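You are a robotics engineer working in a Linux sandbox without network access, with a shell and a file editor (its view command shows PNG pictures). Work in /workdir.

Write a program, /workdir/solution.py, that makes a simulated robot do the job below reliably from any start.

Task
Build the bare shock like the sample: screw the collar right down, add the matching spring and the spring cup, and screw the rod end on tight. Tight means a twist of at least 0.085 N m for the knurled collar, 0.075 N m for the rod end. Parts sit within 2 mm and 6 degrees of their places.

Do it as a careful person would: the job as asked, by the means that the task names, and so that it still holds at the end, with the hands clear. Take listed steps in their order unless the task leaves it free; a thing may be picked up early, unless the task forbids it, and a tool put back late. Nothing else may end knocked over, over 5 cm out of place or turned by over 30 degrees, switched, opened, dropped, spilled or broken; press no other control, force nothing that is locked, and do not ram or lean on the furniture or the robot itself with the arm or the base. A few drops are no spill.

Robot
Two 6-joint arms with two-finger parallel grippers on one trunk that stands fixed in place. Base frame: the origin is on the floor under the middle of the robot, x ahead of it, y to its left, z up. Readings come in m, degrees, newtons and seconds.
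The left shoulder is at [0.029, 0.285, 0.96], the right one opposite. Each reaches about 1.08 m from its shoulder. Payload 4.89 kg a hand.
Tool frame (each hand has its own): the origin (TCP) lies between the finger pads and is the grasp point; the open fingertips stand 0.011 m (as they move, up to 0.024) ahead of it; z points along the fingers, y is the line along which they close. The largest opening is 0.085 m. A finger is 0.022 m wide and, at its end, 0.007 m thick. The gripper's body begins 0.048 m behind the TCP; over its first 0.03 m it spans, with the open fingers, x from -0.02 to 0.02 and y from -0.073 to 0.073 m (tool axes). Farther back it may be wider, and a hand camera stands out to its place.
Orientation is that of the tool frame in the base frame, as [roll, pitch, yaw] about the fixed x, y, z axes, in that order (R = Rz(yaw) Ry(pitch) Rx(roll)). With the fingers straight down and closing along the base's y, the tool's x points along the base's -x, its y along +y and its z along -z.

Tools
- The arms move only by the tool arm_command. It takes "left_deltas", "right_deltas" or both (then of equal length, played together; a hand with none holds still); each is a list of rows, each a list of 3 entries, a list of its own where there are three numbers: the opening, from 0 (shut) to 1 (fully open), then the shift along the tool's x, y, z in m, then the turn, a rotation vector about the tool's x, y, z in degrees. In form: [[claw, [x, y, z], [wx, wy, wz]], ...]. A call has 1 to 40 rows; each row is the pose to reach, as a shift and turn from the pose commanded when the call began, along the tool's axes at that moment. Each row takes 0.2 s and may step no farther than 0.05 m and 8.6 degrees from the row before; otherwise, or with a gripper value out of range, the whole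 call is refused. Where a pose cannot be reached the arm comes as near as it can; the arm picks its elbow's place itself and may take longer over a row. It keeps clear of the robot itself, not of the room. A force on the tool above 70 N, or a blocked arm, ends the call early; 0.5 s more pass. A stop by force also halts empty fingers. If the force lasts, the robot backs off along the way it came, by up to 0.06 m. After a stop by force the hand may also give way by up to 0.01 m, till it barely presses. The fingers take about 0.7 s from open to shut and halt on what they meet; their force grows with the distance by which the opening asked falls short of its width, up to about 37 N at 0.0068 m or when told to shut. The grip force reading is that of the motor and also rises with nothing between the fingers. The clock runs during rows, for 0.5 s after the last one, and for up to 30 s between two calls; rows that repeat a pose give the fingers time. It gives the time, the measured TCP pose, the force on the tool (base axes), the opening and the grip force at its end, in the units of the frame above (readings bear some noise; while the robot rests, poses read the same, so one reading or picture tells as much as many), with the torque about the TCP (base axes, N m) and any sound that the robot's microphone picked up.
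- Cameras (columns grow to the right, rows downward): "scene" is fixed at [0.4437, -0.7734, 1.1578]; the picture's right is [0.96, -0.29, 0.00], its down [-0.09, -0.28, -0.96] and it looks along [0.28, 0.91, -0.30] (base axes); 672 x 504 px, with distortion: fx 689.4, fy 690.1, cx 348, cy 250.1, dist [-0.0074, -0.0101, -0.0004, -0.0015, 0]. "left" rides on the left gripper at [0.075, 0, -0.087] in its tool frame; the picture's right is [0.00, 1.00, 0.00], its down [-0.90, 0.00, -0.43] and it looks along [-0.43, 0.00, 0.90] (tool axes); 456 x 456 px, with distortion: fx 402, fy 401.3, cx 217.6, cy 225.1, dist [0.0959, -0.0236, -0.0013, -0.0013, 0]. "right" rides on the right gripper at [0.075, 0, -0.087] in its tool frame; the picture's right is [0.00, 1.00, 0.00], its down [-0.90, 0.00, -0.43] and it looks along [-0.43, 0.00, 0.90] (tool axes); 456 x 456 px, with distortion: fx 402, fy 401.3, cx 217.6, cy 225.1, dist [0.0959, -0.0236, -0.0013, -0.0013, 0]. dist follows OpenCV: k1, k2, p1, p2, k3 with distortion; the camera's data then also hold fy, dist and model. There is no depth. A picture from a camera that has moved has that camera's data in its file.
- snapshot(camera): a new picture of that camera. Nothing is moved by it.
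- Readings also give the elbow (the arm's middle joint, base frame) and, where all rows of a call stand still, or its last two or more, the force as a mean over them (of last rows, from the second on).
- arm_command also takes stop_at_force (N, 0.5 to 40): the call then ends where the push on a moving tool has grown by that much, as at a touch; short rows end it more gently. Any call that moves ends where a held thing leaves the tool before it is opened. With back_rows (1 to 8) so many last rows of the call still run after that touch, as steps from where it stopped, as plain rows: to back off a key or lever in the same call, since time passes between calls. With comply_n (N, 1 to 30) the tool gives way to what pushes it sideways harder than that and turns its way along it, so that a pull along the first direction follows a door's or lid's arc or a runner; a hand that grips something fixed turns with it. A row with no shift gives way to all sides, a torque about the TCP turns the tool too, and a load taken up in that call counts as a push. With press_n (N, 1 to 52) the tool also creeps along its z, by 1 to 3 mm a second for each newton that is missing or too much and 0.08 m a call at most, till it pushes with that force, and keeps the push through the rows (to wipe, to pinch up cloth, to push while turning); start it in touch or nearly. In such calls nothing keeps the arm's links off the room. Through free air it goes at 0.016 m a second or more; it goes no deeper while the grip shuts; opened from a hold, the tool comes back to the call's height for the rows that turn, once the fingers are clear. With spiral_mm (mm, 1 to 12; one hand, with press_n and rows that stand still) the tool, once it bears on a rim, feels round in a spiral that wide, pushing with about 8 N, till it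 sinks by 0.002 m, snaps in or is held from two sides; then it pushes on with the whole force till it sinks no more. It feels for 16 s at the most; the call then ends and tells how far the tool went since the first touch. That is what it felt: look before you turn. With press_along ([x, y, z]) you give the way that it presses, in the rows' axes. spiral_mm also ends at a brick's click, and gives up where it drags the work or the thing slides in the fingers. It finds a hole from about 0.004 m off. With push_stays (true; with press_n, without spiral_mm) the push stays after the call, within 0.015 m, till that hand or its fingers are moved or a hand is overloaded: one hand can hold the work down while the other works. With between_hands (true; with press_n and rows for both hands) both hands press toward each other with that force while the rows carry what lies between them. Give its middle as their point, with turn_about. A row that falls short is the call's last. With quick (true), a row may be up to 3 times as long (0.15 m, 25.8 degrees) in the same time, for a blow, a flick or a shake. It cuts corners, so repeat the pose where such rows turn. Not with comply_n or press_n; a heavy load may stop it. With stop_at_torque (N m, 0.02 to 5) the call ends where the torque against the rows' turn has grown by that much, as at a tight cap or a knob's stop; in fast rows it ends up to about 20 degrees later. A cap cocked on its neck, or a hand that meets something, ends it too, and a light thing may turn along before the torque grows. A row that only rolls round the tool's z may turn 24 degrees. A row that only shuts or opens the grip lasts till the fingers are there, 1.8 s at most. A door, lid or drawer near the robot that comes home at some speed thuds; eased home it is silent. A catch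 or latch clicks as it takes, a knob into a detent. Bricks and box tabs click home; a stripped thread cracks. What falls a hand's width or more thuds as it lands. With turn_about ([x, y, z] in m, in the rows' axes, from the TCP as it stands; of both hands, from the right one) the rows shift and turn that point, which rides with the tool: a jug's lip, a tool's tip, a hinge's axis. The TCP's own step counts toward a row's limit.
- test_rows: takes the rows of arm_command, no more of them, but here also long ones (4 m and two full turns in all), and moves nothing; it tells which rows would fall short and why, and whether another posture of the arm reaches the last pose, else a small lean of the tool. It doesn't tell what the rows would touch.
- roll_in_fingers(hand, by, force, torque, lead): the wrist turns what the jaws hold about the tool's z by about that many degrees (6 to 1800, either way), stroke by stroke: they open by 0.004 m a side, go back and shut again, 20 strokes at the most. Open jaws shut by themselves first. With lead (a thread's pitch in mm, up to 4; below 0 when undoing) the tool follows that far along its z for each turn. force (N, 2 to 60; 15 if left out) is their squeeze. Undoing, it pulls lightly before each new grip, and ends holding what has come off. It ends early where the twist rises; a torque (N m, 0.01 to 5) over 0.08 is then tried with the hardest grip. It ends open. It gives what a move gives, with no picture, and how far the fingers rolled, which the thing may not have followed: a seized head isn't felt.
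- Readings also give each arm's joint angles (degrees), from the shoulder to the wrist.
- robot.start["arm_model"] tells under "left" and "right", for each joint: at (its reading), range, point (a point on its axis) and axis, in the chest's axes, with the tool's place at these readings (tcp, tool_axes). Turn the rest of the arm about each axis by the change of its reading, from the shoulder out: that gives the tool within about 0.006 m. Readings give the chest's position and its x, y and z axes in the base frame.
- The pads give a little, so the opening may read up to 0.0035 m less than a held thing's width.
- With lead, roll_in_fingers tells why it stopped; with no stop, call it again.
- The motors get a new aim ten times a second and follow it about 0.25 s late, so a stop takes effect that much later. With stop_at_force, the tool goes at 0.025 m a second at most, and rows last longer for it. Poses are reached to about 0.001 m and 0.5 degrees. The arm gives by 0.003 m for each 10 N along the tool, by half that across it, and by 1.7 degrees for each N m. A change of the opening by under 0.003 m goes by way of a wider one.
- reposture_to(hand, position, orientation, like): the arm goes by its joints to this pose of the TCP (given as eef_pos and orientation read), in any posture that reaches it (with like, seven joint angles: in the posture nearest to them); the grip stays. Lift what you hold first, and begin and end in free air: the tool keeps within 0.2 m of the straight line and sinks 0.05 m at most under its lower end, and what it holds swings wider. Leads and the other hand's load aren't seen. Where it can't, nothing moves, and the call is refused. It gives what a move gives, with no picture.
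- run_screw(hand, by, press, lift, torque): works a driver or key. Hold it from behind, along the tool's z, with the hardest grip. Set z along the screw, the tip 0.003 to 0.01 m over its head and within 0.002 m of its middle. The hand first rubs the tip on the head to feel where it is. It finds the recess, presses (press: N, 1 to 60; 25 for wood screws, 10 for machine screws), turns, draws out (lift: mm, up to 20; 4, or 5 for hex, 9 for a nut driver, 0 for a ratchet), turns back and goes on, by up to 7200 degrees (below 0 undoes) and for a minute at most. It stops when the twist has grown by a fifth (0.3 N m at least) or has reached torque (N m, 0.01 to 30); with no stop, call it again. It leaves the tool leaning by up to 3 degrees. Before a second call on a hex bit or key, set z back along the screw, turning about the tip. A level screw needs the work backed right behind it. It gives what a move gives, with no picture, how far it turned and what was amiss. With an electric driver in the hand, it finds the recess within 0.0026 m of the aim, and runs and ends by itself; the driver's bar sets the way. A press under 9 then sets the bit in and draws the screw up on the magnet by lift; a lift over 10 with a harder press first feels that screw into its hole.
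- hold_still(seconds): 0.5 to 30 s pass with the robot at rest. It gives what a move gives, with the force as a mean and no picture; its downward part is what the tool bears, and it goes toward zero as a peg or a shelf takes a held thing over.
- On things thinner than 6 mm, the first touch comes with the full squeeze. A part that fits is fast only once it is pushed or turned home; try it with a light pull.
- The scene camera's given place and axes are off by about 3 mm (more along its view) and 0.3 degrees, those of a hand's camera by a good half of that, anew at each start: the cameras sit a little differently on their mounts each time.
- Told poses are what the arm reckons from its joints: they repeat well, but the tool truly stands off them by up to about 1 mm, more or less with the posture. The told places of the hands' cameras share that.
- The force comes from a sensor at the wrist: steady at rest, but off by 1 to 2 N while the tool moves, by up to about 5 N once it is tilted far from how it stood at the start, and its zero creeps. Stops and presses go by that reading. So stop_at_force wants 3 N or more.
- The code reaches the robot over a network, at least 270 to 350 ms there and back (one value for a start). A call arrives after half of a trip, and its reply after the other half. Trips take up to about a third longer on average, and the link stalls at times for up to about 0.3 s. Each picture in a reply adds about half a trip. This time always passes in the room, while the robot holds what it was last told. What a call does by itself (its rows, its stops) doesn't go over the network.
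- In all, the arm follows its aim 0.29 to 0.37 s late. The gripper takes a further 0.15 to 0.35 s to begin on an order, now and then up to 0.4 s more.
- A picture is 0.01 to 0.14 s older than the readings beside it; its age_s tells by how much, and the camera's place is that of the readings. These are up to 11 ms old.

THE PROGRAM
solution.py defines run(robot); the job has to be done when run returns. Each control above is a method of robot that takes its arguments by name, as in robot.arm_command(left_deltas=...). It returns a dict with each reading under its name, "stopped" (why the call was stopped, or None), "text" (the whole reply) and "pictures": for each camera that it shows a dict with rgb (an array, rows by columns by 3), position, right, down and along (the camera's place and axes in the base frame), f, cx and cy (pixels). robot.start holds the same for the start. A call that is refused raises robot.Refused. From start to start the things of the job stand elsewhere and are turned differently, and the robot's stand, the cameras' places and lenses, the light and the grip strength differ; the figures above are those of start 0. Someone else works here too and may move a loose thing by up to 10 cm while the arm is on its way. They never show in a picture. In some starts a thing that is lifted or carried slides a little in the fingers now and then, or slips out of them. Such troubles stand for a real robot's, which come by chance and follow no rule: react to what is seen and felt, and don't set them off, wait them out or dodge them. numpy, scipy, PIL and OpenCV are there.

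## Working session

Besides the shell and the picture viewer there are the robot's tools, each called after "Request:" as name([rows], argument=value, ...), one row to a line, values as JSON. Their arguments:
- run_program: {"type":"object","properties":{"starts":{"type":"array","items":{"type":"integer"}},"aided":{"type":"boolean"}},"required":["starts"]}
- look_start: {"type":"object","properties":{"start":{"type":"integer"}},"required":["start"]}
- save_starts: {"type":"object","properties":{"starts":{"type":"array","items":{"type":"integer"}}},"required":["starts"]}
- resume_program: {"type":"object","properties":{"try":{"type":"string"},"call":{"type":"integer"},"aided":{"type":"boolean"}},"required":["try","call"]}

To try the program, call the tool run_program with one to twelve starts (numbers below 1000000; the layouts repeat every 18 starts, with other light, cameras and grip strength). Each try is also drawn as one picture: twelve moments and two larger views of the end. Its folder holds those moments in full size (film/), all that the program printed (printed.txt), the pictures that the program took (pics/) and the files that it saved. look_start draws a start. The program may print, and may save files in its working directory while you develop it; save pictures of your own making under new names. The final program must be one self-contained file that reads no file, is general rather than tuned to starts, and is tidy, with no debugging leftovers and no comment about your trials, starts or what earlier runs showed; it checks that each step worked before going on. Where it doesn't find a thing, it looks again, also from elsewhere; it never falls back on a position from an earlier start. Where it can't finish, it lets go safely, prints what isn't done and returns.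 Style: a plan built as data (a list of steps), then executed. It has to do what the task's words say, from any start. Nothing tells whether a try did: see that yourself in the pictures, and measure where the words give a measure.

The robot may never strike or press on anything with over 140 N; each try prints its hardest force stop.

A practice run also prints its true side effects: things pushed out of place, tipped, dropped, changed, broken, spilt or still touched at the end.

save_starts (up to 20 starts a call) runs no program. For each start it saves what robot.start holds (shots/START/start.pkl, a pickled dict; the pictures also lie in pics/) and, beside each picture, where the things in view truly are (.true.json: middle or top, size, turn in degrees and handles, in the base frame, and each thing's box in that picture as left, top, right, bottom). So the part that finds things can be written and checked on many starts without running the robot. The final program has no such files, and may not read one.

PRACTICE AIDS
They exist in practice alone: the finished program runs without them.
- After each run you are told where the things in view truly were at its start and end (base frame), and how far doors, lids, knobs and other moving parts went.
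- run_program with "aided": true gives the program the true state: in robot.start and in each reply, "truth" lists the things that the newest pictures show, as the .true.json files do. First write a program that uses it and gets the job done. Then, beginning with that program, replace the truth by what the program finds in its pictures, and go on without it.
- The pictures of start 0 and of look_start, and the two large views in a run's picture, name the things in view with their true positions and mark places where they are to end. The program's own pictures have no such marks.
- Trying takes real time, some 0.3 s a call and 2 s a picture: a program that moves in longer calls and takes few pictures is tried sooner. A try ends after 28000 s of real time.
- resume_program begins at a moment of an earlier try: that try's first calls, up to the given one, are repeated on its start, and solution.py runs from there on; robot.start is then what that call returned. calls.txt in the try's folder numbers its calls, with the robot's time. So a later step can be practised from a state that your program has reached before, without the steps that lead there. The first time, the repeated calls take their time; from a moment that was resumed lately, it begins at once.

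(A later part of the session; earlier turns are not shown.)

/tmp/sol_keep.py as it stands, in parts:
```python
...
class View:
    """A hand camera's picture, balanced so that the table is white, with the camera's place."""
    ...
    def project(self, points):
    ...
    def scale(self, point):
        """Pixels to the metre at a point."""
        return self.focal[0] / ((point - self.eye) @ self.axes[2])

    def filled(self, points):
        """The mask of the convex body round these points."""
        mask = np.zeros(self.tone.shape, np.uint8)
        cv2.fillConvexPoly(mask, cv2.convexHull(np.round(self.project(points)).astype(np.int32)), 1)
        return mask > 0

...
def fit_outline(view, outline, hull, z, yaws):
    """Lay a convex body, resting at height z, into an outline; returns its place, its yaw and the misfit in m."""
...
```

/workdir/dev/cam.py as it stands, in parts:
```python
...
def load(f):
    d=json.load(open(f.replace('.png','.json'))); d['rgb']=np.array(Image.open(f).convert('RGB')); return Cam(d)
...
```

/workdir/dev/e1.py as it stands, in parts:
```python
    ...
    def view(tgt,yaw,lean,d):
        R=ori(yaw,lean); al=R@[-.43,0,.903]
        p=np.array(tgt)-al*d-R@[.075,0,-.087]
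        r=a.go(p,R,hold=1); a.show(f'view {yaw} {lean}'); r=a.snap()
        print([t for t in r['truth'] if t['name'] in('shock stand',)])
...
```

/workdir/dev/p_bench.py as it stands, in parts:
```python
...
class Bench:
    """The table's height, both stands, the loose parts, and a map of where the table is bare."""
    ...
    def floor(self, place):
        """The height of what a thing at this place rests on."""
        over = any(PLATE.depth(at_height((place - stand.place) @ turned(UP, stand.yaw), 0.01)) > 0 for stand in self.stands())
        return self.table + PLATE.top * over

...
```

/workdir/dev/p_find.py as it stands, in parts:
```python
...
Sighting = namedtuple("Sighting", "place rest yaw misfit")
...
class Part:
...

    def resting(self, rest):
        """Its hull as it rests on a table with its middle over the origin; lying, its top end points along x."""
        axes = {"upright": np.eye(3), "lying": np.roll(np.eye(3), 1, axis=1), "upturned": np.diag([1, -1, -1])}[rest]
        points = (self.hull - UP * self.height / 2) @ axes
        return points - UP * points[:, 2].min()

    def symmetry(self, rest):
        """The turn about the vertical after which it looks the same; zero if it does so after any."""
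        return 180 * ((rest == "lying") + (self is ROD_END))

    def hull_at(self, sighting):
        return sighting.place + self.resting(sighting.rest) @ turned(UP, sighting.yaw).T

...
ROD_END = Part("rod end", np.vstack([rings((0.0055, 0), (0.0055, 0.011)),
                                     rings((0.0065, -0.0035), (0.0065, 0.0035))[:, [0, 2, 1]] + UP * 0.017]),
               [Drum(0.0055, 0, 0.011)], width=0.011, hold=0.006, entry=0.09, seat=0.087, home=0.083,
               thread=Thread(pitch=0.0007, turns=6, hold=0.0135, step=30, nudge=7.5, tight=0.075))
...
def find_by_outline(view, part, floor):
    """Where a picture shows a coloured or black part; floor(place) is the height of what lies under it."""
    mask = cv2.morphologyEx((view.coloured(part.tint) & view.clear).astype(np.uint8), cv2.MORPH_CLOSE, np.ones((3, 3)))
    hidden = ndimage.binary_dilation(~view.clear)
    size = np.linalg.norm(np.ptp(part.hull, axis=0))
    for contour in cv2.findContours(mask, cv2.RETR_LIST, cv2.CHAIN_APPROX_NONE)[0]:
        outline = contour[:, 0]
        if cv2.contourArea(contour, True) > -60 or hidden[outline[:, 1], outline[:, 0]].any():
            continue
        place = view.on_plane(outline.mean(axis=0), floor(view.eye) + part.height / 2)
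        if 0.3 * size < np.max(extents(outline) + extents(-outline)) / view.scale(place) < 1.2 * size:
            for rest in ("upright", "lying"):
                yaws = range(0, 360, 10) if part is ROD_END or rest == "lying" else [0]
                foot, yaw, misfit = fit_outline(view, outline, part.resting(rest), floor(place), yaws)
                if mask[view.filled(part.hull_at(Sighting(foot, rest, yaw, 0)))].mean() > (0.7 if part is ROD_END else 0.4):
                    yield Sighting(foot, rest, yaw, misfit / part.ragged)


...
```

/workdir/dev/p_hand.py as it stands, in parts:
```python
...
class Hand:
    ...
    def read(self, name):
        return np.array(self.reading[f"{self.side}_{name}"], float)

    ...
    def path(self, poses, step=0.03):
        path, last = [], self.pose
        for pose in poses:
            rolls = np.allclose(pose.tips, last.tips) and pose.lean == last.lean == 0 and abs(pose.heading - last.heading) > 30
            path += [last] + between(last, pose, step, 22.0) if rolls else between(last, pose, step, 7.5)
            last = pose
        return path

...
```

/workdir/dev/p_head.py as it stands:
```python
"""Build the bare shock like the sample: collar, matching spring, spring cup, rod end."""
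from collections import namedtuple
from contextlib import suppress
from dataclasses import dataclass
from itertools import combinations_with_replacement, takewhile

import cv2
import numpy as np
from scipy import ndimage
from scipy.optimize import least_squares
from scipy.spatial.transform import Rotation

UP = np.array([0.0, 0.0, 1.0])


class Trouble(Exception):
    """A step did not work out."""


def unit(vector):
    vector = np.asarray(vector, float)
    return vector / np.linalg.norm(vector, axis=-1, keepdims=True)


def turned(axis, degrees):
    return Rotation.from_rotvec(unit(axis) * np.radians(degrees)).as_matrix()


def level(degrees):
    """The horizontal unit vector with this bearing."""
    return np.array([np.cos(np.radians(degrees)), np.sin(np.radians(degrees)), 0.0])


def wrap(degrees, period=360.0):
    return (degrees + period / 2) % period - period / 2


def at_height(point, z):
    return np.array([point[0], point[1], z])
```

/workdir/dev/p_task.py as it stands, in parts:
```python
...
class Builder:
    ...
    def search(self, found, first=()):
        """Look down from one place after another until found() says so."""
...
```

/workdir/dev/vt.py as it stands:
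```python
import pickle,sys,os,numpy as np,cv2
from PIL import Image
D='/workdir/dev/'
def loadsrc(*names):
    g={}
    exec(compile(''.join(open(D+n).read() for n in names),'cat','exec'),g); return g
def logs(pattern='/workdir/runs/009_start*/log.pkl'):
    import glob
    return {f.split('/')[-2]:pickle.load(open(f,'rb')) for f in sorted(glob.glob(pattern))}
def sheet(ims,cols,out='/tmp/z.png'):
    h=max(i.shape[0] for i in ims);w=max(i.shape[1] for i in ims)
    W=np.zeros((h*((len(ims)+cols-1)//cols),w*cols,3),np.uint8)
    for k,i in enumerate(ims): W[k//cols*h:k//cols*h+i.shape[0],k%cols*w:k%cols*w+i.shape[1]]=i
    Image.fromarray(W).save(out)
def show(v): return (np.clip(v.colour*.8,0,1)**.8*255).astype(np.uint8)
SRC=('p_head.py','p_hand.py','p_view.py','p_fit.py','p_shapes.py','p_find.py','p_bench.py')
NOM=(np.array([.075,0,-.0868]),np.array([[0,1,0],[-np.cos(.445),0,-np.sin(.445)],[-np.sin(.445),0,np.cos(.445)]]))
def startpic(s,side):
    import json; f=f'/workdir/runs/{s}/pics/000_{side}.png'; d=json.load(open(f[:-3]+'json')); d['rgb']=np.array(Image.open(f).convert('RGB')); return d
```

View /workdir/runs/015_start57/film.png

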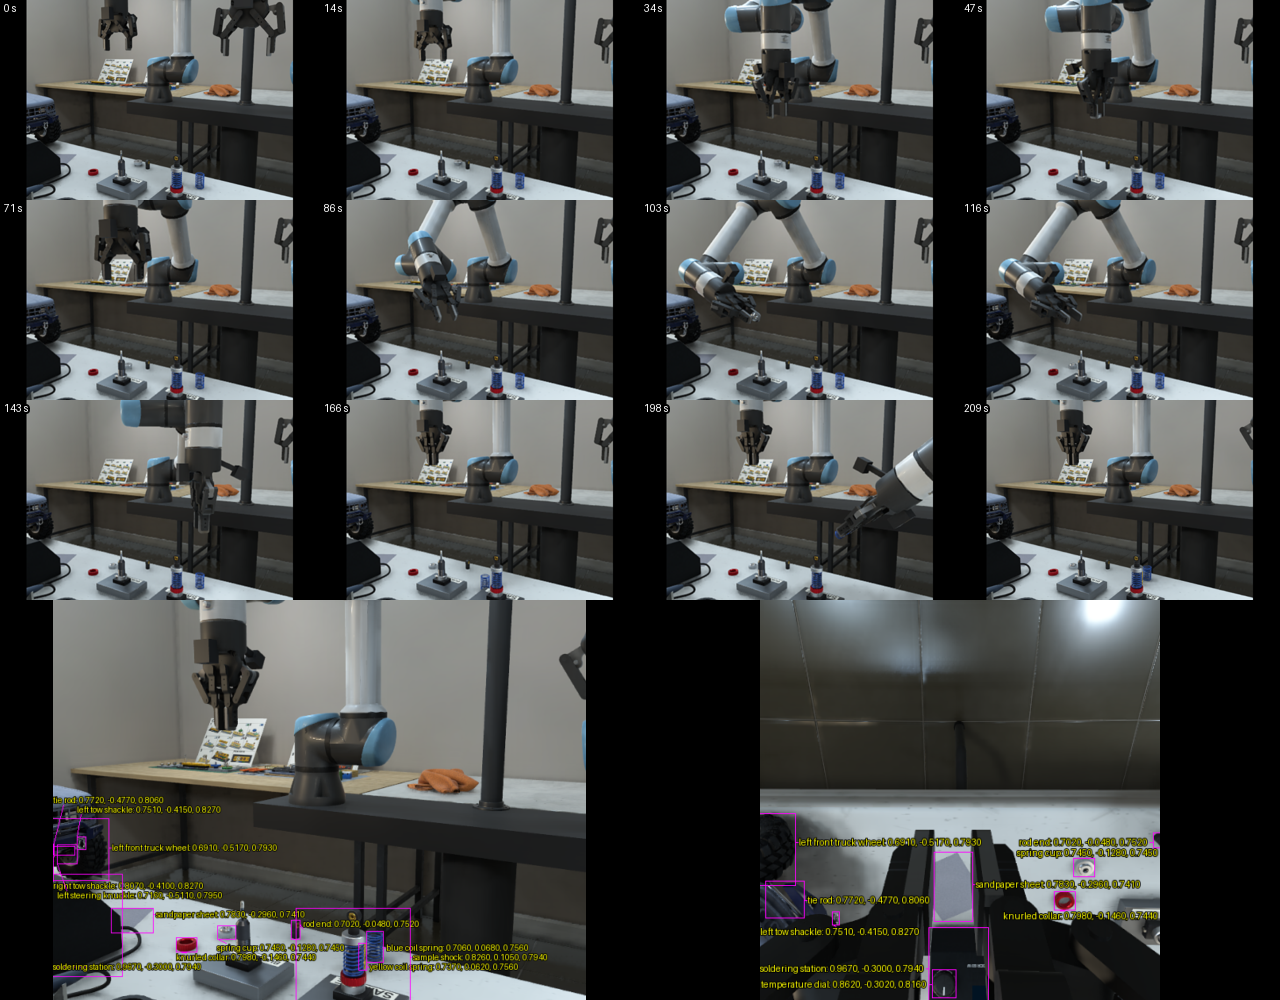

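```bash
cd /workdir/dev; cat > slips.py <<'E'
"""slips.py PREFIX: what happened round each slip"""
import sys,glob,re,pickle,numpy as np
N={'collar':'knurled collar','spring':'blue coil spring','spring cup':'spring cup','rod end':'rod end'}
for d in sorted(glob.glob('/workdir/runs/%s*'%sys.argv[1])):
    try: T=open(d+'/trace.txt').read().split('\n'); L=pickle.load(open(d+'/log.pkl','rb'))
    except Exception: continue
    for l in T:
        m=re.match(r'(\d+) t(\d+) (\w) (\S+) tips (\S+) (\S+) (\S+) hd (\S+) ln (\S+) w (\S+)',l)
        if m and 'left the tool' in l:
            n=int(m[1]); B=[p for p in L if p['n']<n and p['hold']]
            if not B or n-B[-1]['n']>3: print(d.split('/')[-1],n,'(not held)'); continue
            k=N[B[-1]['hold'][0]]; f=lambda p:'%s y%.0f t%d'%(p['truth'][k]['centre'],p['truth'][k]['yaw'],p['truth'][k]['tilt']) if k in p['truth'] else '-'
            A=[p for p in L if p['n']>n and k in p['truth']]
            print(d.split('/')[-1],n,'t'+m[2],k,m[4][:18],'row',re.search(r'row (\d+)',l)[1],'stop',m[5],m[6],m[7],'| before',f(B[-1]),'| after',*(f(p)+' @%d'%p['n'] for p in A[:1]), 'SOUND' in l)
E
python3 slips.py 01; cd ../runs; for s in 45 57 58 61; do echo == $s; grep -o "spring c=[^ ]* [^ ]* [^ ]*" 015_start$s/trace.txt | uniq | cut -c10- | tr '\n' ' '; echo; done
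```

```text
010_start42 155 t337 spring cup move<travel<look_a row 2 stop 0.8514 0.0148 0.8660 | before [0.851, 0.015, 0.796] y-107 t0 | after [0.846, 0.023, 0.745] y-111 t0 @159 False
012_start48 169 t357 blue coil spring move<travel<look_a row 9 stop 0.8518 -0.0878 0.8710 | before [0.81, -0.119, 0.871] y12 t0 | after [0.841, -0.157, 0.756] y35 t180 @173 False
014_start57 42 t93 rod end feel<set_down<take row 16 stop 0.7507 -0.0977 0.8028 | before [0.75, -0.097, 0.874] y-20 t92 | after [0.76, -0.057, 0.752] y172 t0 @43 False
015_start45 136 t303 rod end move<rise<topple row 1 stop 0.8051 0.0159 0.7745 | before - | after False
015_start57 23 t52 spring cup move<travel<set_do row 20 stop 0.7329 -0.0924 0.8710 | before [0.694, -0.084, 0.874] y21 t1 | after [0.725, -0.095, 0.745] y-90 t0 @27 False
015_start57 58 (not held)
015_start57 67 (not held)
015_start57 85 t201 blue coil spring move<topple row 5 stop 0.7330 0.1145 0.7748 | before [0.734, 0.117, 0.871] y175 t130 | after False
015_start61 40 (not held)
015_start61 91 t216 blue coil spring move<travel<set_do row 17 stop 0.7076 0.0673 0.8695 | before - | after [0.702, 0.078, 0.756] y59 t180 @137 False
== 45
[0.765, 0.011, 0.745]/-35.0/0 [0.765, 0.01, 0.866]/-35.0/1 [0.764, 0.011, 0.88]/-135.0/116 [0.765, 0.011, 0.768]/-136.0/116 [0.764, 0.011, 0.768]/-136.0/116 [0.764, -0.005, 0.745]/-124.0/180 [0.764, -0.004, 0.872]/-124.0/180 [0.764, -0.004, 0.871]/-124.0/180 [0.764, -0.006, 0.745]/-124.0/180 [0.764, -0.006, 0.746]/-124.0/180 
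== 57
[0.695, -0.084, 0.745]/21.0/0 [0.694, -0.084, 0.874]/21.0/1 [0.725, -0.095, 0.745]/-90.0/0 [0.725, -0.095, 0.866]/-90.0/0 [0.747, -0.114, 0.88]/-149.0/116 [0.747, -0.114, 0.766]/-149.0/118 [0.747, -0.114, 0.767]/-149.0/118 [0.745, -0.129, 0.745]/-130.0/180 [0.745, -0.128, 0.745]/-130.0/180 
== 58
[0.765, 0.01, 0.745]/-160.0/0 [0.765, 0.01, 0.866]/-160.0/0 [0.86, -0.04, 0.878]/171.0/116 [0.86, -0.039, 0.767]/171.0/116 [0.849, -0.045, 0.752]/-168.0/90 
== 61
[0.729, -0.004, 0.745]/-169.0/0 [0.729, -0.004, 0.866]/-169.0/1 [0.73, -0.004, 0.879]/159.0/116 [0.73, -0.004, 0.766]/159.0/116 [0.73, -0.004, 0.767]/159.0/116 [0.704, -0.005, 0.745]/171.0/180 [0.705, -0.005, 0.745]/170.0/180 [0.703, -0.005, 0.745]/170.0/180 
```

```bash
cd /workdir/dev; cat > crop.py <<'E'
"""crop.py NAME half scale cols RUN:i,j,k ... : crops round a thing's true place -> /tmp/z.png"""
import sys; sys.path.insert(0,'/workdir/dev')
from vt import *
import glob
g=loadsrc(*SRC); View=g['View']
name,half,size,cols=sys.argv[1],float(sys.argv[2]),int(sys.argv[3]),int(sys.argv[4]); ims=[]
for a in sys.argv[5:]:
    r,ix=a.split(':'); L=pickle.load(open(glob.glob('/workdir/runs/%s/log.pkl'%r.replace('_','_start'))[0],'rb'))
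    for n in ix.split(','):
        p=next(p for p in L if p['n']>=int(n) and name in p['truth']); t=p['truth'][name]; v=View(p,p['mount'],*p['hand'])
        c=np.array(t['centre']); u=v.project(c[None])[0]; k=size/(2*half*v.scale(c))
        im=cv2.warpAffine(show(v),np.array([[k,0,size/2-k*u[0]],[0,k,size/2-k*u[1]]]),(size,size),flags=cv2.INTER_CUBIC)
        cv2.putText(im,'%s:%d t%d'%(r,p['n'],t['tilt']),(2,12),0,.42,(255,0,0)); ims.append(im)
sheet(ims,cols)
E
python3 crop.py "spring cup" .022 220 5 015_57:16,50,53,62 015_61:32,35 015_45:46,49 015_58:34,37,40,47,50,60,63
```

```text
(no output)
```

View /tmp/z.png

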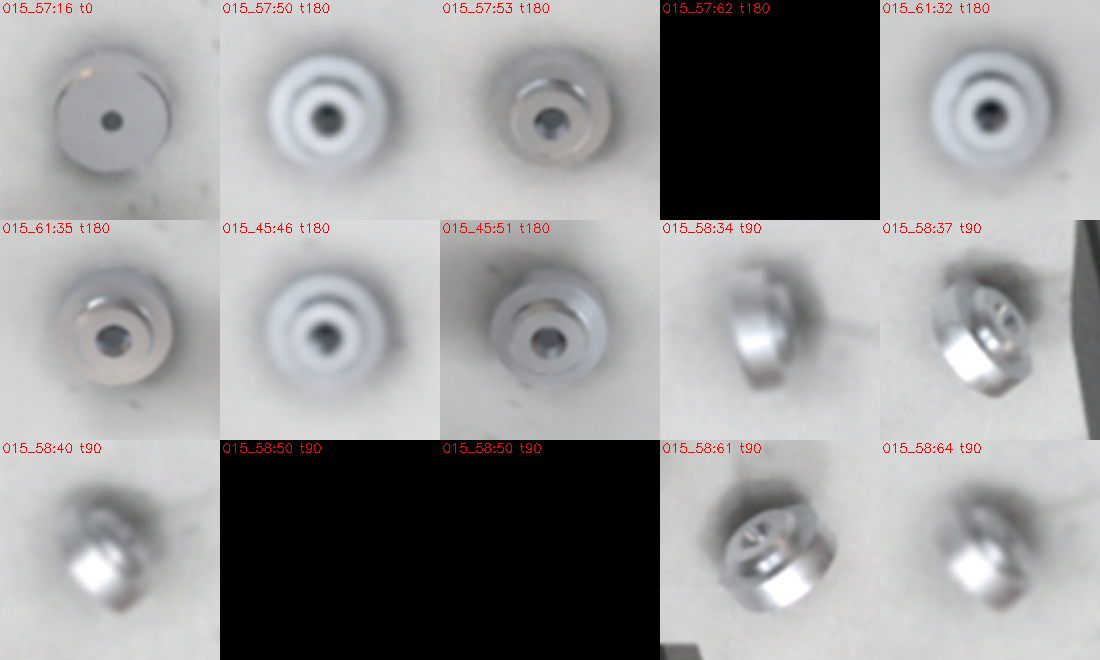

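```bash
cd /workdir/runs; for s in 45 61; do echo == $s; grep PIC 015_start$s/trace.txt | sed -E 's/^([0-9]+) PIC#[0-9]+ ([^ ]*).*(rod end=[^ ]* [^ ]* [^ ]*).*/\1 \3/' | grep "rod end" | uniq -f1 | tr '\n' ' '; echo; done; echo; grep -v PIC 015_start45/trace.txt | awk '$1>=123 && $1<=150' | cut -c1-135; echo;  grep -v PIC 015_start61/trace.txt | awk '$1>=112 && $1<=143' | cut -c1-135; for s in 57 61; do echo == $s; grep PIC 015_start$s/trace.txt | sed -E 's/^([0-9]+) PIC#[0-9]+ ([^ ]*).*(blue coi=[^ ]* [^ ]* [^ ]*).*/\1 \3/' | grep "blue" | uniq -f1 | tr '\n' ' '; echo; done
```

```text
== 45
2 rod end=[0.872, -0.098, 0.752]/16.0/0 
== 61
2 rod end=[0.813, -0.062, 0.752]/-109.0/0 137 rod end=[0.72, -0.019, 0.746]/-133.0/87 

123 t279 r move<travel<look_at_part tips 0.8710 -0.0986 0.8700 hd 2.3 ln 6.1 w 0.0224 F [-0.2, 0.2, -0.4] tw -0.015  
124 t283 r feel<descend<look_at_part tips 0.8707 -0.0988 0.7945 hd 2.4 ln 6.1 w 0.0224 F [-0.5, -0.6, 0.0] tw -0.008 {'stop_at_force': 
126 t285 r move<take<topple tips 0.8711 -0.0996 0.7943 hd 0.9 ln 6.1 w 0.0224 F [0.0, -0.1, -0.1] tw -0.011  
127 t288 r feel<descend<take tips 0.8717 -0.0987 0.7462 hd 0.9 ln 6.1 w 0.0224 F [0.7, 0.1, 0.5] tw 0.003 {'stop_at_force': 6} 
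128 t290 r grip<take<topple tips 0.8716 -0.0989 0.7451 hd 0.9 ln 6.1 w 0.0109 F [0.4, -0.1, 0.2] tw -0.010  
130 t294 r move<rise<travel tips 0.8714 -0.0989 0.8702 hd 0.9 ln 5.8 w 0.0109 F [-0.3, 0.1, -0.3] tw -0.038  
132 t299 r move<travel<topple tips 0.8052 0.0162 0.8692 hd -98.8 ln -50.0 w 0.0109 F [-0.2, -2.6, 0.9] tw 0.106  
134 t301 r move<topple tips 0.8050 0.0160 0.7744 hd -98.7 ln -50.0 w 0.0000 F [-0.9, -2.8, 1.4] tw 0.089  
136 t303 r move<rise<topple tips 0.8051 0.0159 0.7745 hd -98.8 ln -50.0 w 0.0000 F [-0.3, -3.1, 2.0] tw 0.073  stopped in row 1 (right 
137 t305 r move<rise<let_go tips 0.8050 0.0159 0.8702 hd -98.8 ln -49.9 w 0.0000 F [-0.8, -2.7, 0.3] tw 0.061  
138 t312 r move<park<travel tips 0.5500 -0.2940 0.9997 hd 0.0 ln 0.1 w 0.0000 F [0.0, 0.2, -0.3] tw 0.010  
139 t314 l move<travel<search tips 0.6504 0.1196 0.9595 hd -27.1 ln 9.9 w 0.0853 F [-0.2, 0.1, 0.3] tw 0.012  
140 t316 l move<travel<search tips 0.7693 0.1204 0.9597 hd -0.1 ln -0.0 w 0.0853 F [-1.1, 0.5, -0.2] tw 0.009  
142 t320 l move<travel<look_at_part tips 0.8206 0.0351 0.8692 hd 43.0 ln 0.1 w 0.0221 F [-0.7, -0.5, 0.1] tw 0.010  
143 t324 l feel<descend<look_at_part tips 0.8212 0.0356 0.7947 hd 42.9 ln 0.1 w 0.0221 F [-0.6, 0.3, 0.8] tw 0.010 {'stop_at_force': 6}
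145 t327 l move<rise<travel tips 0.8211 0.0358 0.8697 hd 42.9 ln 0.1 w 0.0221 F [-0.4, 0.6, -0.8] tw 0.000  
146 t330 l move<travel<search tips 0.8011 0.0354 0.9599 hd -26.7 ln -0.1 w 0.0853 F [-0.4, 0.0, -0.4] tw -0.020  
148 t336 l move<travel<look_at_part tips 0.8219 0.0347 0.8694 hd -136.4 ln 0.4 w 0.0224 F [-0.5, 0.3, 0.4] tw -0.001  
149 t340 l feel<descend<look_at_part tips 0.8216 0.0347 0.7942 hd -136.4 ln -0.1 w 0.0224 F [-0.4, -0.4, -0.2] tw -0.000 {'stop_at_forc

112 t261 r move<rise<topple tips 0.7557 0.0120 0.8706 hd 115.3 ln -50.3 w 0.0203 F [-1.5, -1.6, 0.4] tw -0.105  
113 t265 r move<travel<search tips 0.7360 0.0120 0.9599 hd -0.1 ln -0.2 w 0.0851 F [-0.2, -0.6, 0.4] tw -0.030  
115 t271 r move<park<travel tips 0.5498 -0.2939 0.9991 hd -0.2 ln 0.1 w 0.0851 F [0.6, 0.5, 0.1] tw 0.000  
116 t275 l move<travel<look_at_part tips 0.6008 -0.0168 0.9388 hd -38.8 ln 10.0 w 0.0221 F [0.4, 0.6, 0.1] tw -0.028  
117 t278 l move<travel<look_at_part tips 0.7196 -0.0173 0.8707 hd -128.6 ln 29.8 w 0.0221 F [-0.6, 1.4, -0.8] tw -0.001  
118 t283 l feel<descend<look_at_part tips 0.7214 -0.0172 0.7956 hd -128.5 ln 29.8 w 0.0221 F [-1.0, 1.5, 0.0] tw -0.003 {'stop_at_force
120 t286 l move<rise<travel tips 0.7212 -0.0171 0.8698 hd -128.5 ln 29.8 w 0.0224 F [0.2, 1.0, -1.0] tw 0.010  
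121 t292 l move<travel<look_at_part tips 0.7248 -0.0126 0.8693 hd 26.8 ln -0.3 w 0.0221 F [0.1, -0.2, 0.1] tw -0.020  
122 t296 l feel<descend<look_at_part tips 0.7244 -0.0136 0.7945 hd 26.7 ln 0.1 w 0.0221 F [-0.4, 0.3, 0.7] tw -0.000 {'stop_at_force': 
124 t298 l move<rise<travel tips 0.7241 -0.0133 0.8697 hd 26.7 ln 0.1 w 0.0221 F [0.6, -0.3, -0.8] tw -0.010  
125 t301 l move<travel<search tips 0.7043 -0.0128 0.9600 hd -33.2 ln 0.2 w 0.0848 F [0.0, -0.5, -0.6] tw 0.010  
127 t306 l move<travel<search tips 0.7699 0.1199 0.9592 hd -0.1 ln -0.1 w 0.0848 F [-0.3, -0.5, 0.0] tw 0.010  
129 t312 l move<travel<look_at_part tips 0.7197 -0.0160 0.8691 hd -127.9 ln 30.1 w 0.0221 F [-1.2, 1.7, -0.5] tw 0.011  
130 t316 l feel<descend<look_at_part tips 0.7205 -0.0166 0.7947 hd -127.8 ln 30.1 w 0.0216 F [-0.8, 1.6, 0.0] tw 0.003 {'stop_at_force'
132 t319 l move<take<fetch tips 0.7212 -0.0156 0.7946 hd -128.3 ln 29.6 w 0.0216 F [-0.9, 1.7, -0.4] tw 0.032  
133 t322 l feel<descend<take tips 0.7216 -0.0167 0.7505 hd -128.4 ln 30.1 w 0.0221 F [-0.1, 1.5, -0.3] tw -0.012 {'stop_at_force': 6} s
134 t324 l move<rise<let_go tips 0.7216 -0.0166 0.8698 hd -128.3 ln 30.1 w 0.0221 F [-0.5, 1.3, -0.9] tw 0.001  
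135 t326 l move<travel<look_at_part tips 0.7207 -0.0161 0.8699 hd -128.3 ln 30.1 w 0.0221 F [-0.1, 1.3, -0.6] tw -0.016  
136 t330 l feel<descend<look_at_part tips 0.7209 -0.0166 0.7949 hd -128.3 ln 30.1 w 0.0216 F [-0.7, 1.2, -0.1] tw 0.018 {'stop_at_force
138 t333 l move<rise<travel tips 0.7212 -0.0165 0.8699 hd -128.3 ln 30.1 w 0.0221 F [-0.5, 1.8, -0.8] tw -0.019  
139 t336 l move<travel<look_at_part tips 0.7241 -0.0132 0.8696 hd -165.7 ln -0.0 w 0.0221 F [0.6, 0.1, 0.1] tw -0.000  
140 t340 l feel<descend<look_at_part tips 0.7242 -0.0134 0.7947 hd -165.6 ln -0.3 w 0.0216 F [0.2, 0.1, 0.5] tw 0.000 {'stop_at_force':
142 t343 l move<rise<travel tips 0.7239 -0.0134 0.8699 hd -165.6 ln -0.3 w 0.0221 F [-0.2, 0.4, -0.3] tw -0.010  
143 t348 l move<travel<search tips 0.7038 -0.0132 0.9598 hd -33.1 ln 0.1 w 0.0848 F [0.3, 0.3, -0.7] tw -0.020  
== 57
2 blue coi=[0.727, 0.11, 0.756]/-9.0/0 71 blue coi=[0.774, 0.048, 0.756]/97.0/180 82 blue coi=[0.774, 0.048, 0.872]/97.0/180 84 blue coi=[0.734, 0.117, 0.871]/175.0/130 
== 61
2 blue coi=[0.708, 0.067, 0.756]/-77.0/0 137 blue coi=[0.702, 0.078, 0.756]/59.0/180 
```

```bash
cd /workdir/dev; python3 - <<'E'
import pickle
for s in (45,57,58,61):
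    L=pickle.load(open(f'/workdir/runs/015_start{s}/log.pkl','rb'))
    print(s,' '.join('%d:%d'%(p['n'],len(p['truth'])) for p in L))
E
cat > pics.py <<'E'
"""pics.py scale cols RUN:n,n ... : whole pictures -> /tmp/z.png"""
import sys; sys.path.insert(0,'/workdir/dev')
from vt import *
g=loadsrc(*SRC); View=g['View']; k,cols=float(sys.argv[1]),int(sys.argv[2]); ims=[]
for a in sys.argv[3:]:
    r,ix=a.split(':'); L=pickle.load(open('/workdir/runs/%s/log.pkl'%r.replace('_','_start'),'rb'))
    for n in ix.split(','):
        p=next(p for p in L if p['n']>=int(n)); im=cv2.resize(show(View(p,p['mount'],*p['hand']))[:360],None,fx=k,fy=k,interpolation=cv2.INTER_AREA)
        cv2.putText(im,'%s:%d'%(r,p['n']),(2,12),0,.42,(255,0,0)); ims.append(im)
sheet(ims,cols)
E
python3 pics.py .65 4 015_45:135,141,144,147,150 015_61:114,119,123,126,131,137,141
```

```text
45 2:12 4:16 7:16 11:16 15:16 19:16 21:16 25:16 28:16 36:16 38:16 40:16 42:16 46:16 51:16 55:16 57:16 59:16 61:16 63:16 69:0 72:0 76:0 78:0 80:0 82:0 86:0 89:0 93:0 95:0 97:0 99:0 101:0 105:0 108:0 112:0 114:0 116:0 118:0 120:0 125:0 129:0 131:0 133:0 135:0 141:0 144:0 147:0 150:0 153:0 156:0 160:0 164:0 166:0 168:0 170:0 172:0 176:0 178:0 182:0 185:0 189:0 192:0 196:0 200:0 204:0 208:0 211:0 217:0 220:0 222:0 226:0 230:0 234:0 237:0 241:0
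57 2:14 4:16 7:16 11:16 13:16 16:16 22:16 27:16 31:16 34:16 40:16 42:16 44:16 46:16 50:16 53:16 57:16 62:16 66:16 71:16 73:16 76:16 80:16 82:16 84:16
58 2:16 4:16 7:16 11:16 15:16 18:16 24:16 26:16 28:16 30:16 34:16 37:16 40:16 43:16 46:16 50:16 53:16 56:16 61:16 64:16 67:16 70:16 73:16 76:16 79:16 82:16 85:16 88:16 91:16 94:16 97:16 100:16 103:16 106:16
61 2:14 4:16 7:16 11:16 13:16 16:16 22:16 24:16 26:16 28:16 32:16 35:16 39:16 44:0 48:0 50:0 52:0 54:0 60:0 62:0 65:0 69:0 71:0 73:0 75:0 77:0 81:0 84:0 88:0 90:0 93:0 97:0 100:0 104:0 106:0 108:0 110:0 114:0 119:0 123:0 126:0 128:0 131:0 137:16 141:16 144:16 146:16 149:16 153:16 157:16 160:16 162:16 165:16
```

View /tmp/z.png

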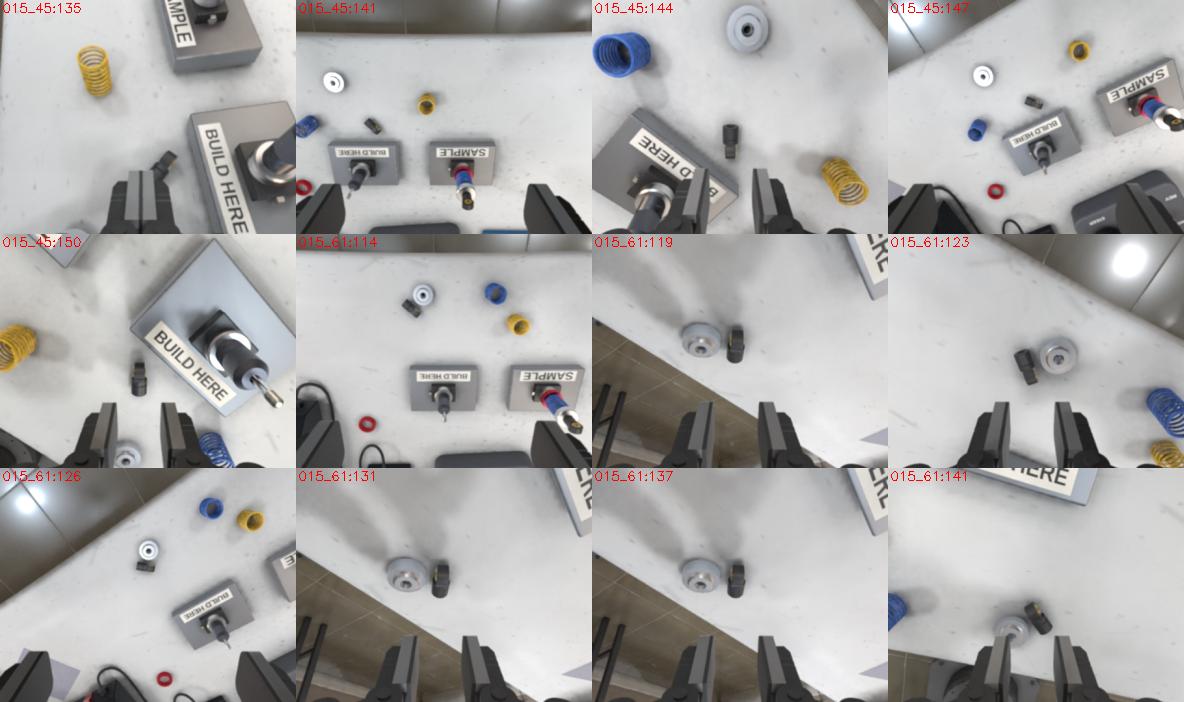

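```bash
cd /workdir/dev
cat > /tmp/sub.py <<'E'
def sub(f,a,b,n=1):
    f='/workdir/dev/'+f; s=open(f).read(); assert s.count(a)>=1,(f,a); open(f,'w').write(s.replace(a,b) if n==0 else s.replace(a,b,n))
E
cp /tmp/sub.py sub.py
python3 - <<'E'
from sub import sub
sub('p_find.py','''    def resting(self, rest):''','''    def resting(self, rest, roll=0):''')
sub('p_find.py','''(self.hull - UP * self.height / 2) @ axes''','''(self.hull - UP * self.height / 2) @ turned(UP, roll) @ axes''')
sub('p_find.py','''            for rest in ("upright", "lying"):
                yaws = range(0, 360, 10) if part is ROD_END or rest == "lying" else [0]
                foot, yaw, misfit = fit_outline(view, outline, part.resting(rest), floor(place), yaws)
                if mask[view.filled(part.hull_at(Sighting(foot, rest, yaw, 0)))].mean() > (0.7 if part is ROD_END else 0.4):
''','''            for rest, roll in [("upright", 0), ("lying", 0)] + [("lying", 90)] * (part is ROD_END):
                hull = part.resting(rest, roll)
                foot, yaw, misfit = fit_outline(view, outline, hull, floor(place), range(0, 360, 10) if part.symmetry(rest) else [0])
                if mask[view.filled(foot + hull @ turned(UP, yaw).T)].mean() > (0.7 if part is ROD_END else 0.4):
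''')
E
cat > /tmp/t4.py <<'E'
import sys; sys.path.insert(0,'/workdir/dev')
from vt import *
g=loadsrc(*SRC); globals().update({k:v for k,v in g.items() if not k.startswith('__')})
for r,lo,hi,c in (('014_start57',30,34,(.714,.016)),('015_start45',141,172,(.8215,.035)),('015_start61',114,153,(.72,-.019)),('015_start45',7,56,(.872,-.098))):
    L=pickle.load(open(f'/workdir/runs/{r}/log.pkl','rb')); print(r)
    for p in L:
        if not lo<=p['n']<=hi or p['hold']: continue
        v=View(p,p['mount'],*p['hand']); b=Bench(); b.table=p['table']
        S=[s for s in find_by_outline(v,ROD_END,b.floor) if np.hypot(*(s.place[:2]-c))<.015]
        print('  ',p['n'],p['tag'][5:18],[(s.rest[:2],np.round((s.place[:2]-c)*1000,1).tolist(),round(wrap(s.yaw)),round(s.misfit,2)) for s in S])
E
python3 /tmp/t4.py
```

```text
014_start57
   30 search<topple [('up', [-2.2, -1.0], 95, 4.12), ('ly', [0.0, -0.4], 93, 0.62), ('ly', [-0.3, -0.4], 94, 0.91)]
   33 look_at_part< [('up', [0.5, -4.6], -89, 1.45), ('ly', [0.3, -0.6], 93, 0.28), ('ly', [0.4, -0.8], 91, 1.13)]
015_start45
   141 search<look_a [('up', [-3.6, 1.5], 37, 4.13), ('ly', [-0.8, 0.5], 43, 0.75), ('ly', [-1.1, 0.7], 41, 1.09)]
   144 look_at_part< [('up', [-3.3, -3.2], 47, 1.9), ('ly', [-0.3, -0.4], 43, 1.04), ('ly', [-0.5, -0.6], 42, 0.31)]
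   147 search<look_a [('up', [-2.3, 0.1], -133, 3.68), ('ly', [-0.0, -0.1], 44, 0.7), ('ly', [-0.1, -0.1], 42, 0.87)]
   150 look_at_part< [('up', [2.1, 1.8], 41, 2.49), ('ly', [0.3, 0.2], 42, 1.43), ('ly', [0.7, 0.8], 43, 0.97)]
   153 search<look_a [('up', [-2.4, 0.1], -137, 3.59), ('ly', [-0.1, -0.1], 43, 0.55), ('ly', [-0.2, -0.1], 41, 0.94)]
   156 look_at_part< [('up', [-3.4, -3.2], 40, 1.85), ('ly', [-1.4, -1.5], -138, 0.86), ('ly', [-0.6, -0.7], 42, 0.15)]
   160 look_at_part< [('up', [-6.0, -5.9], -128, 0.76), ('ly', [-1.4, -1.7], -138, 0.71), ('ly', [-1.0, -1.2], 42, 0.31)]
   164 topple []
015_start61
   114 search<topple [('up', [-2.4, 0.7], 52, 3.28), ('ly', [-0.6, 0.7], 52, 0.88), ('ly', [-1.4, -0.3], -127, 1.6)]
   119 look_at_part< [('up', [4.2, 5.9], 27, 0.64), ('ly', [0.3, 1.3], 51, 0.78), ('ly', [1.2, 2.4], 51, 0.63)]
   123 look_at_part< [('up', [-3.4, -1.1], -119, 2.28), ('ly', [-0.7, 0.8], 50, 1.33), ('ly', [-0.6, 0.5], 47, 2.03)]
   126 search<look_a [('up', [-2.9, 1.8], -128, 3.07), ('ly', [-1.1, 1.5], 50, 1.32), ('ly', [-1.1, 1.3], 46, 2.0)]
   128 search<look_a [('up', [-2.0, 3.8], 46, 4.19), ('ly', [-0.8, 1.7], 52, 0.94), ('ly', [-0.9, 2.2], 52, 1.38)]
   131 look_at_part< [('up', [3.9, 6.1], 27, 0.74), ('ly', [-0.1, 1.4], 52, 0.62), ('ly', [-0.5, 0.9], -128, 0.61)]
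   137 look_at_part< [('up', [4.0, 6.0], 26, 0.7), ('ly', [0.0, 1.1], 51, 0.84), ('ly', [1.0, 2.3], 50, 0.7)]
   141 look_at_part< [('up', [0.8, 4.1], 81, 4.89), ('ly', [-1.5, 2.7], -108, 2.34), ('ly', [-1.1, 3.1], -111, 2.34)]
   144 search<look_a [('up', [-3.0, 1.7], -128, 2.99), ('ly', [-1.2, 1.4], 49, 1.33), ('ly', [-1.2, 1.2], 45, 2.1)]
   146 search<look_a [('up', [-2.2, 3.5], -135, 4.32), ('ly', [-0.8, 1.5], 51, 0.92), ('ly', [-0.9, 2.0], 50, 1.31)]
   149 look_at_part< [('up', [4.0, 5.9], 26, 0.64), ('ly', [0.0, 1.1], 50, 0.84), ('ly', [0.9, 2.3], 50, 0.61)]
   153 look_at_part< [('up', [-2.5, 3.4], 53, 3.87), ('ly', [-1.2, 0.5], -133, 0.69), ('ly', [-1.3, 0.6], -130, 1.37)]
015_start45
   7 search<survey []
   11 search<survey []
   15 search<survey []
   19 search<survey []
   21 search<survey [('up', [0.4, -1.3], 15, 0.49), ('ly', [6.3, -3.8], -25, 0.6), ('ly', [3.7, -2.5], 155, 0.98)]
   25 look_at_stand [('up', [0.3, 0.8], 19, 1.22), ('ly', [2.3, -3.9], -74, 0.86), ('ly', [1.7, -1.5], 106, 1.41)]
   28 look_at_part< []
   46 search<topple [('ly', [1.8, -1.5], 154, 1.86)]
   51 look_at_part< []
   55 fetch []
```

```bash
cd /workdir/dev; cat > /tmp/t5.py <<'E'
import sys; sys.path.insert(0,'/workdir/dev')
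from vt import *
g=loadsrc(*SRC); globals().update({k:v for k,v in g.items() if not k.startswith('__')})
ims=[];size=180
for r,ns,c in (('014_start57',(30,33),(.714,.016)),('015_start45',(141,144,150,160),(.8215,.035)),('015_start61',(114,119,123,141,153),(.72,-.019)),('015_start45',(25,),(.872,-.098))):
    L=pickle.load(open(f'/workdir/runs/{r}/log.pkl','rb'))
    for n in ns:
        p=next(p for p in L if p['n']==n); v=View(p,p['mount'],*p['hand']); C=np.array([*c,.746]); u=v.project(C[None])[0]; k=size/(.04*v.scale(C))
        M=np.array([[k,0,size/2-k*u[0]],[0,k,size/2-k*u[1]]])
        im=cv2.warpAffine(show(v),M,(size,size),flags=cv2.INTER_CUBIC)
        ground = cv2.GaussianBlur(cv2.morphologyEx(v.tone, cv2.MORPH_CLOSE, np.ones((61, 61), np.uint8)),(0,0),4)
        rel=cv2.warpAffine(v.tone/ground,M,(size,size),flags=cv2.INTER_LINEAR); im2=im.copy()
        for th,col in ((.5,(255,0,0)),(.36,(0,255,0))):
            cv2.drawContours(im2,cv2.findContours((rel<th).astype(np.uint8),cv2.RETR_LIST,1)[0],-1,col,1)
        cv2.putText(im,'%s:%d'%(r[-2:],n),(2,12),0,.42,(255,0,0)); ims+=[im,im2]
sheet(ims,6)
E
python3 /tmp/t5.py
```

```text
(no output)
```

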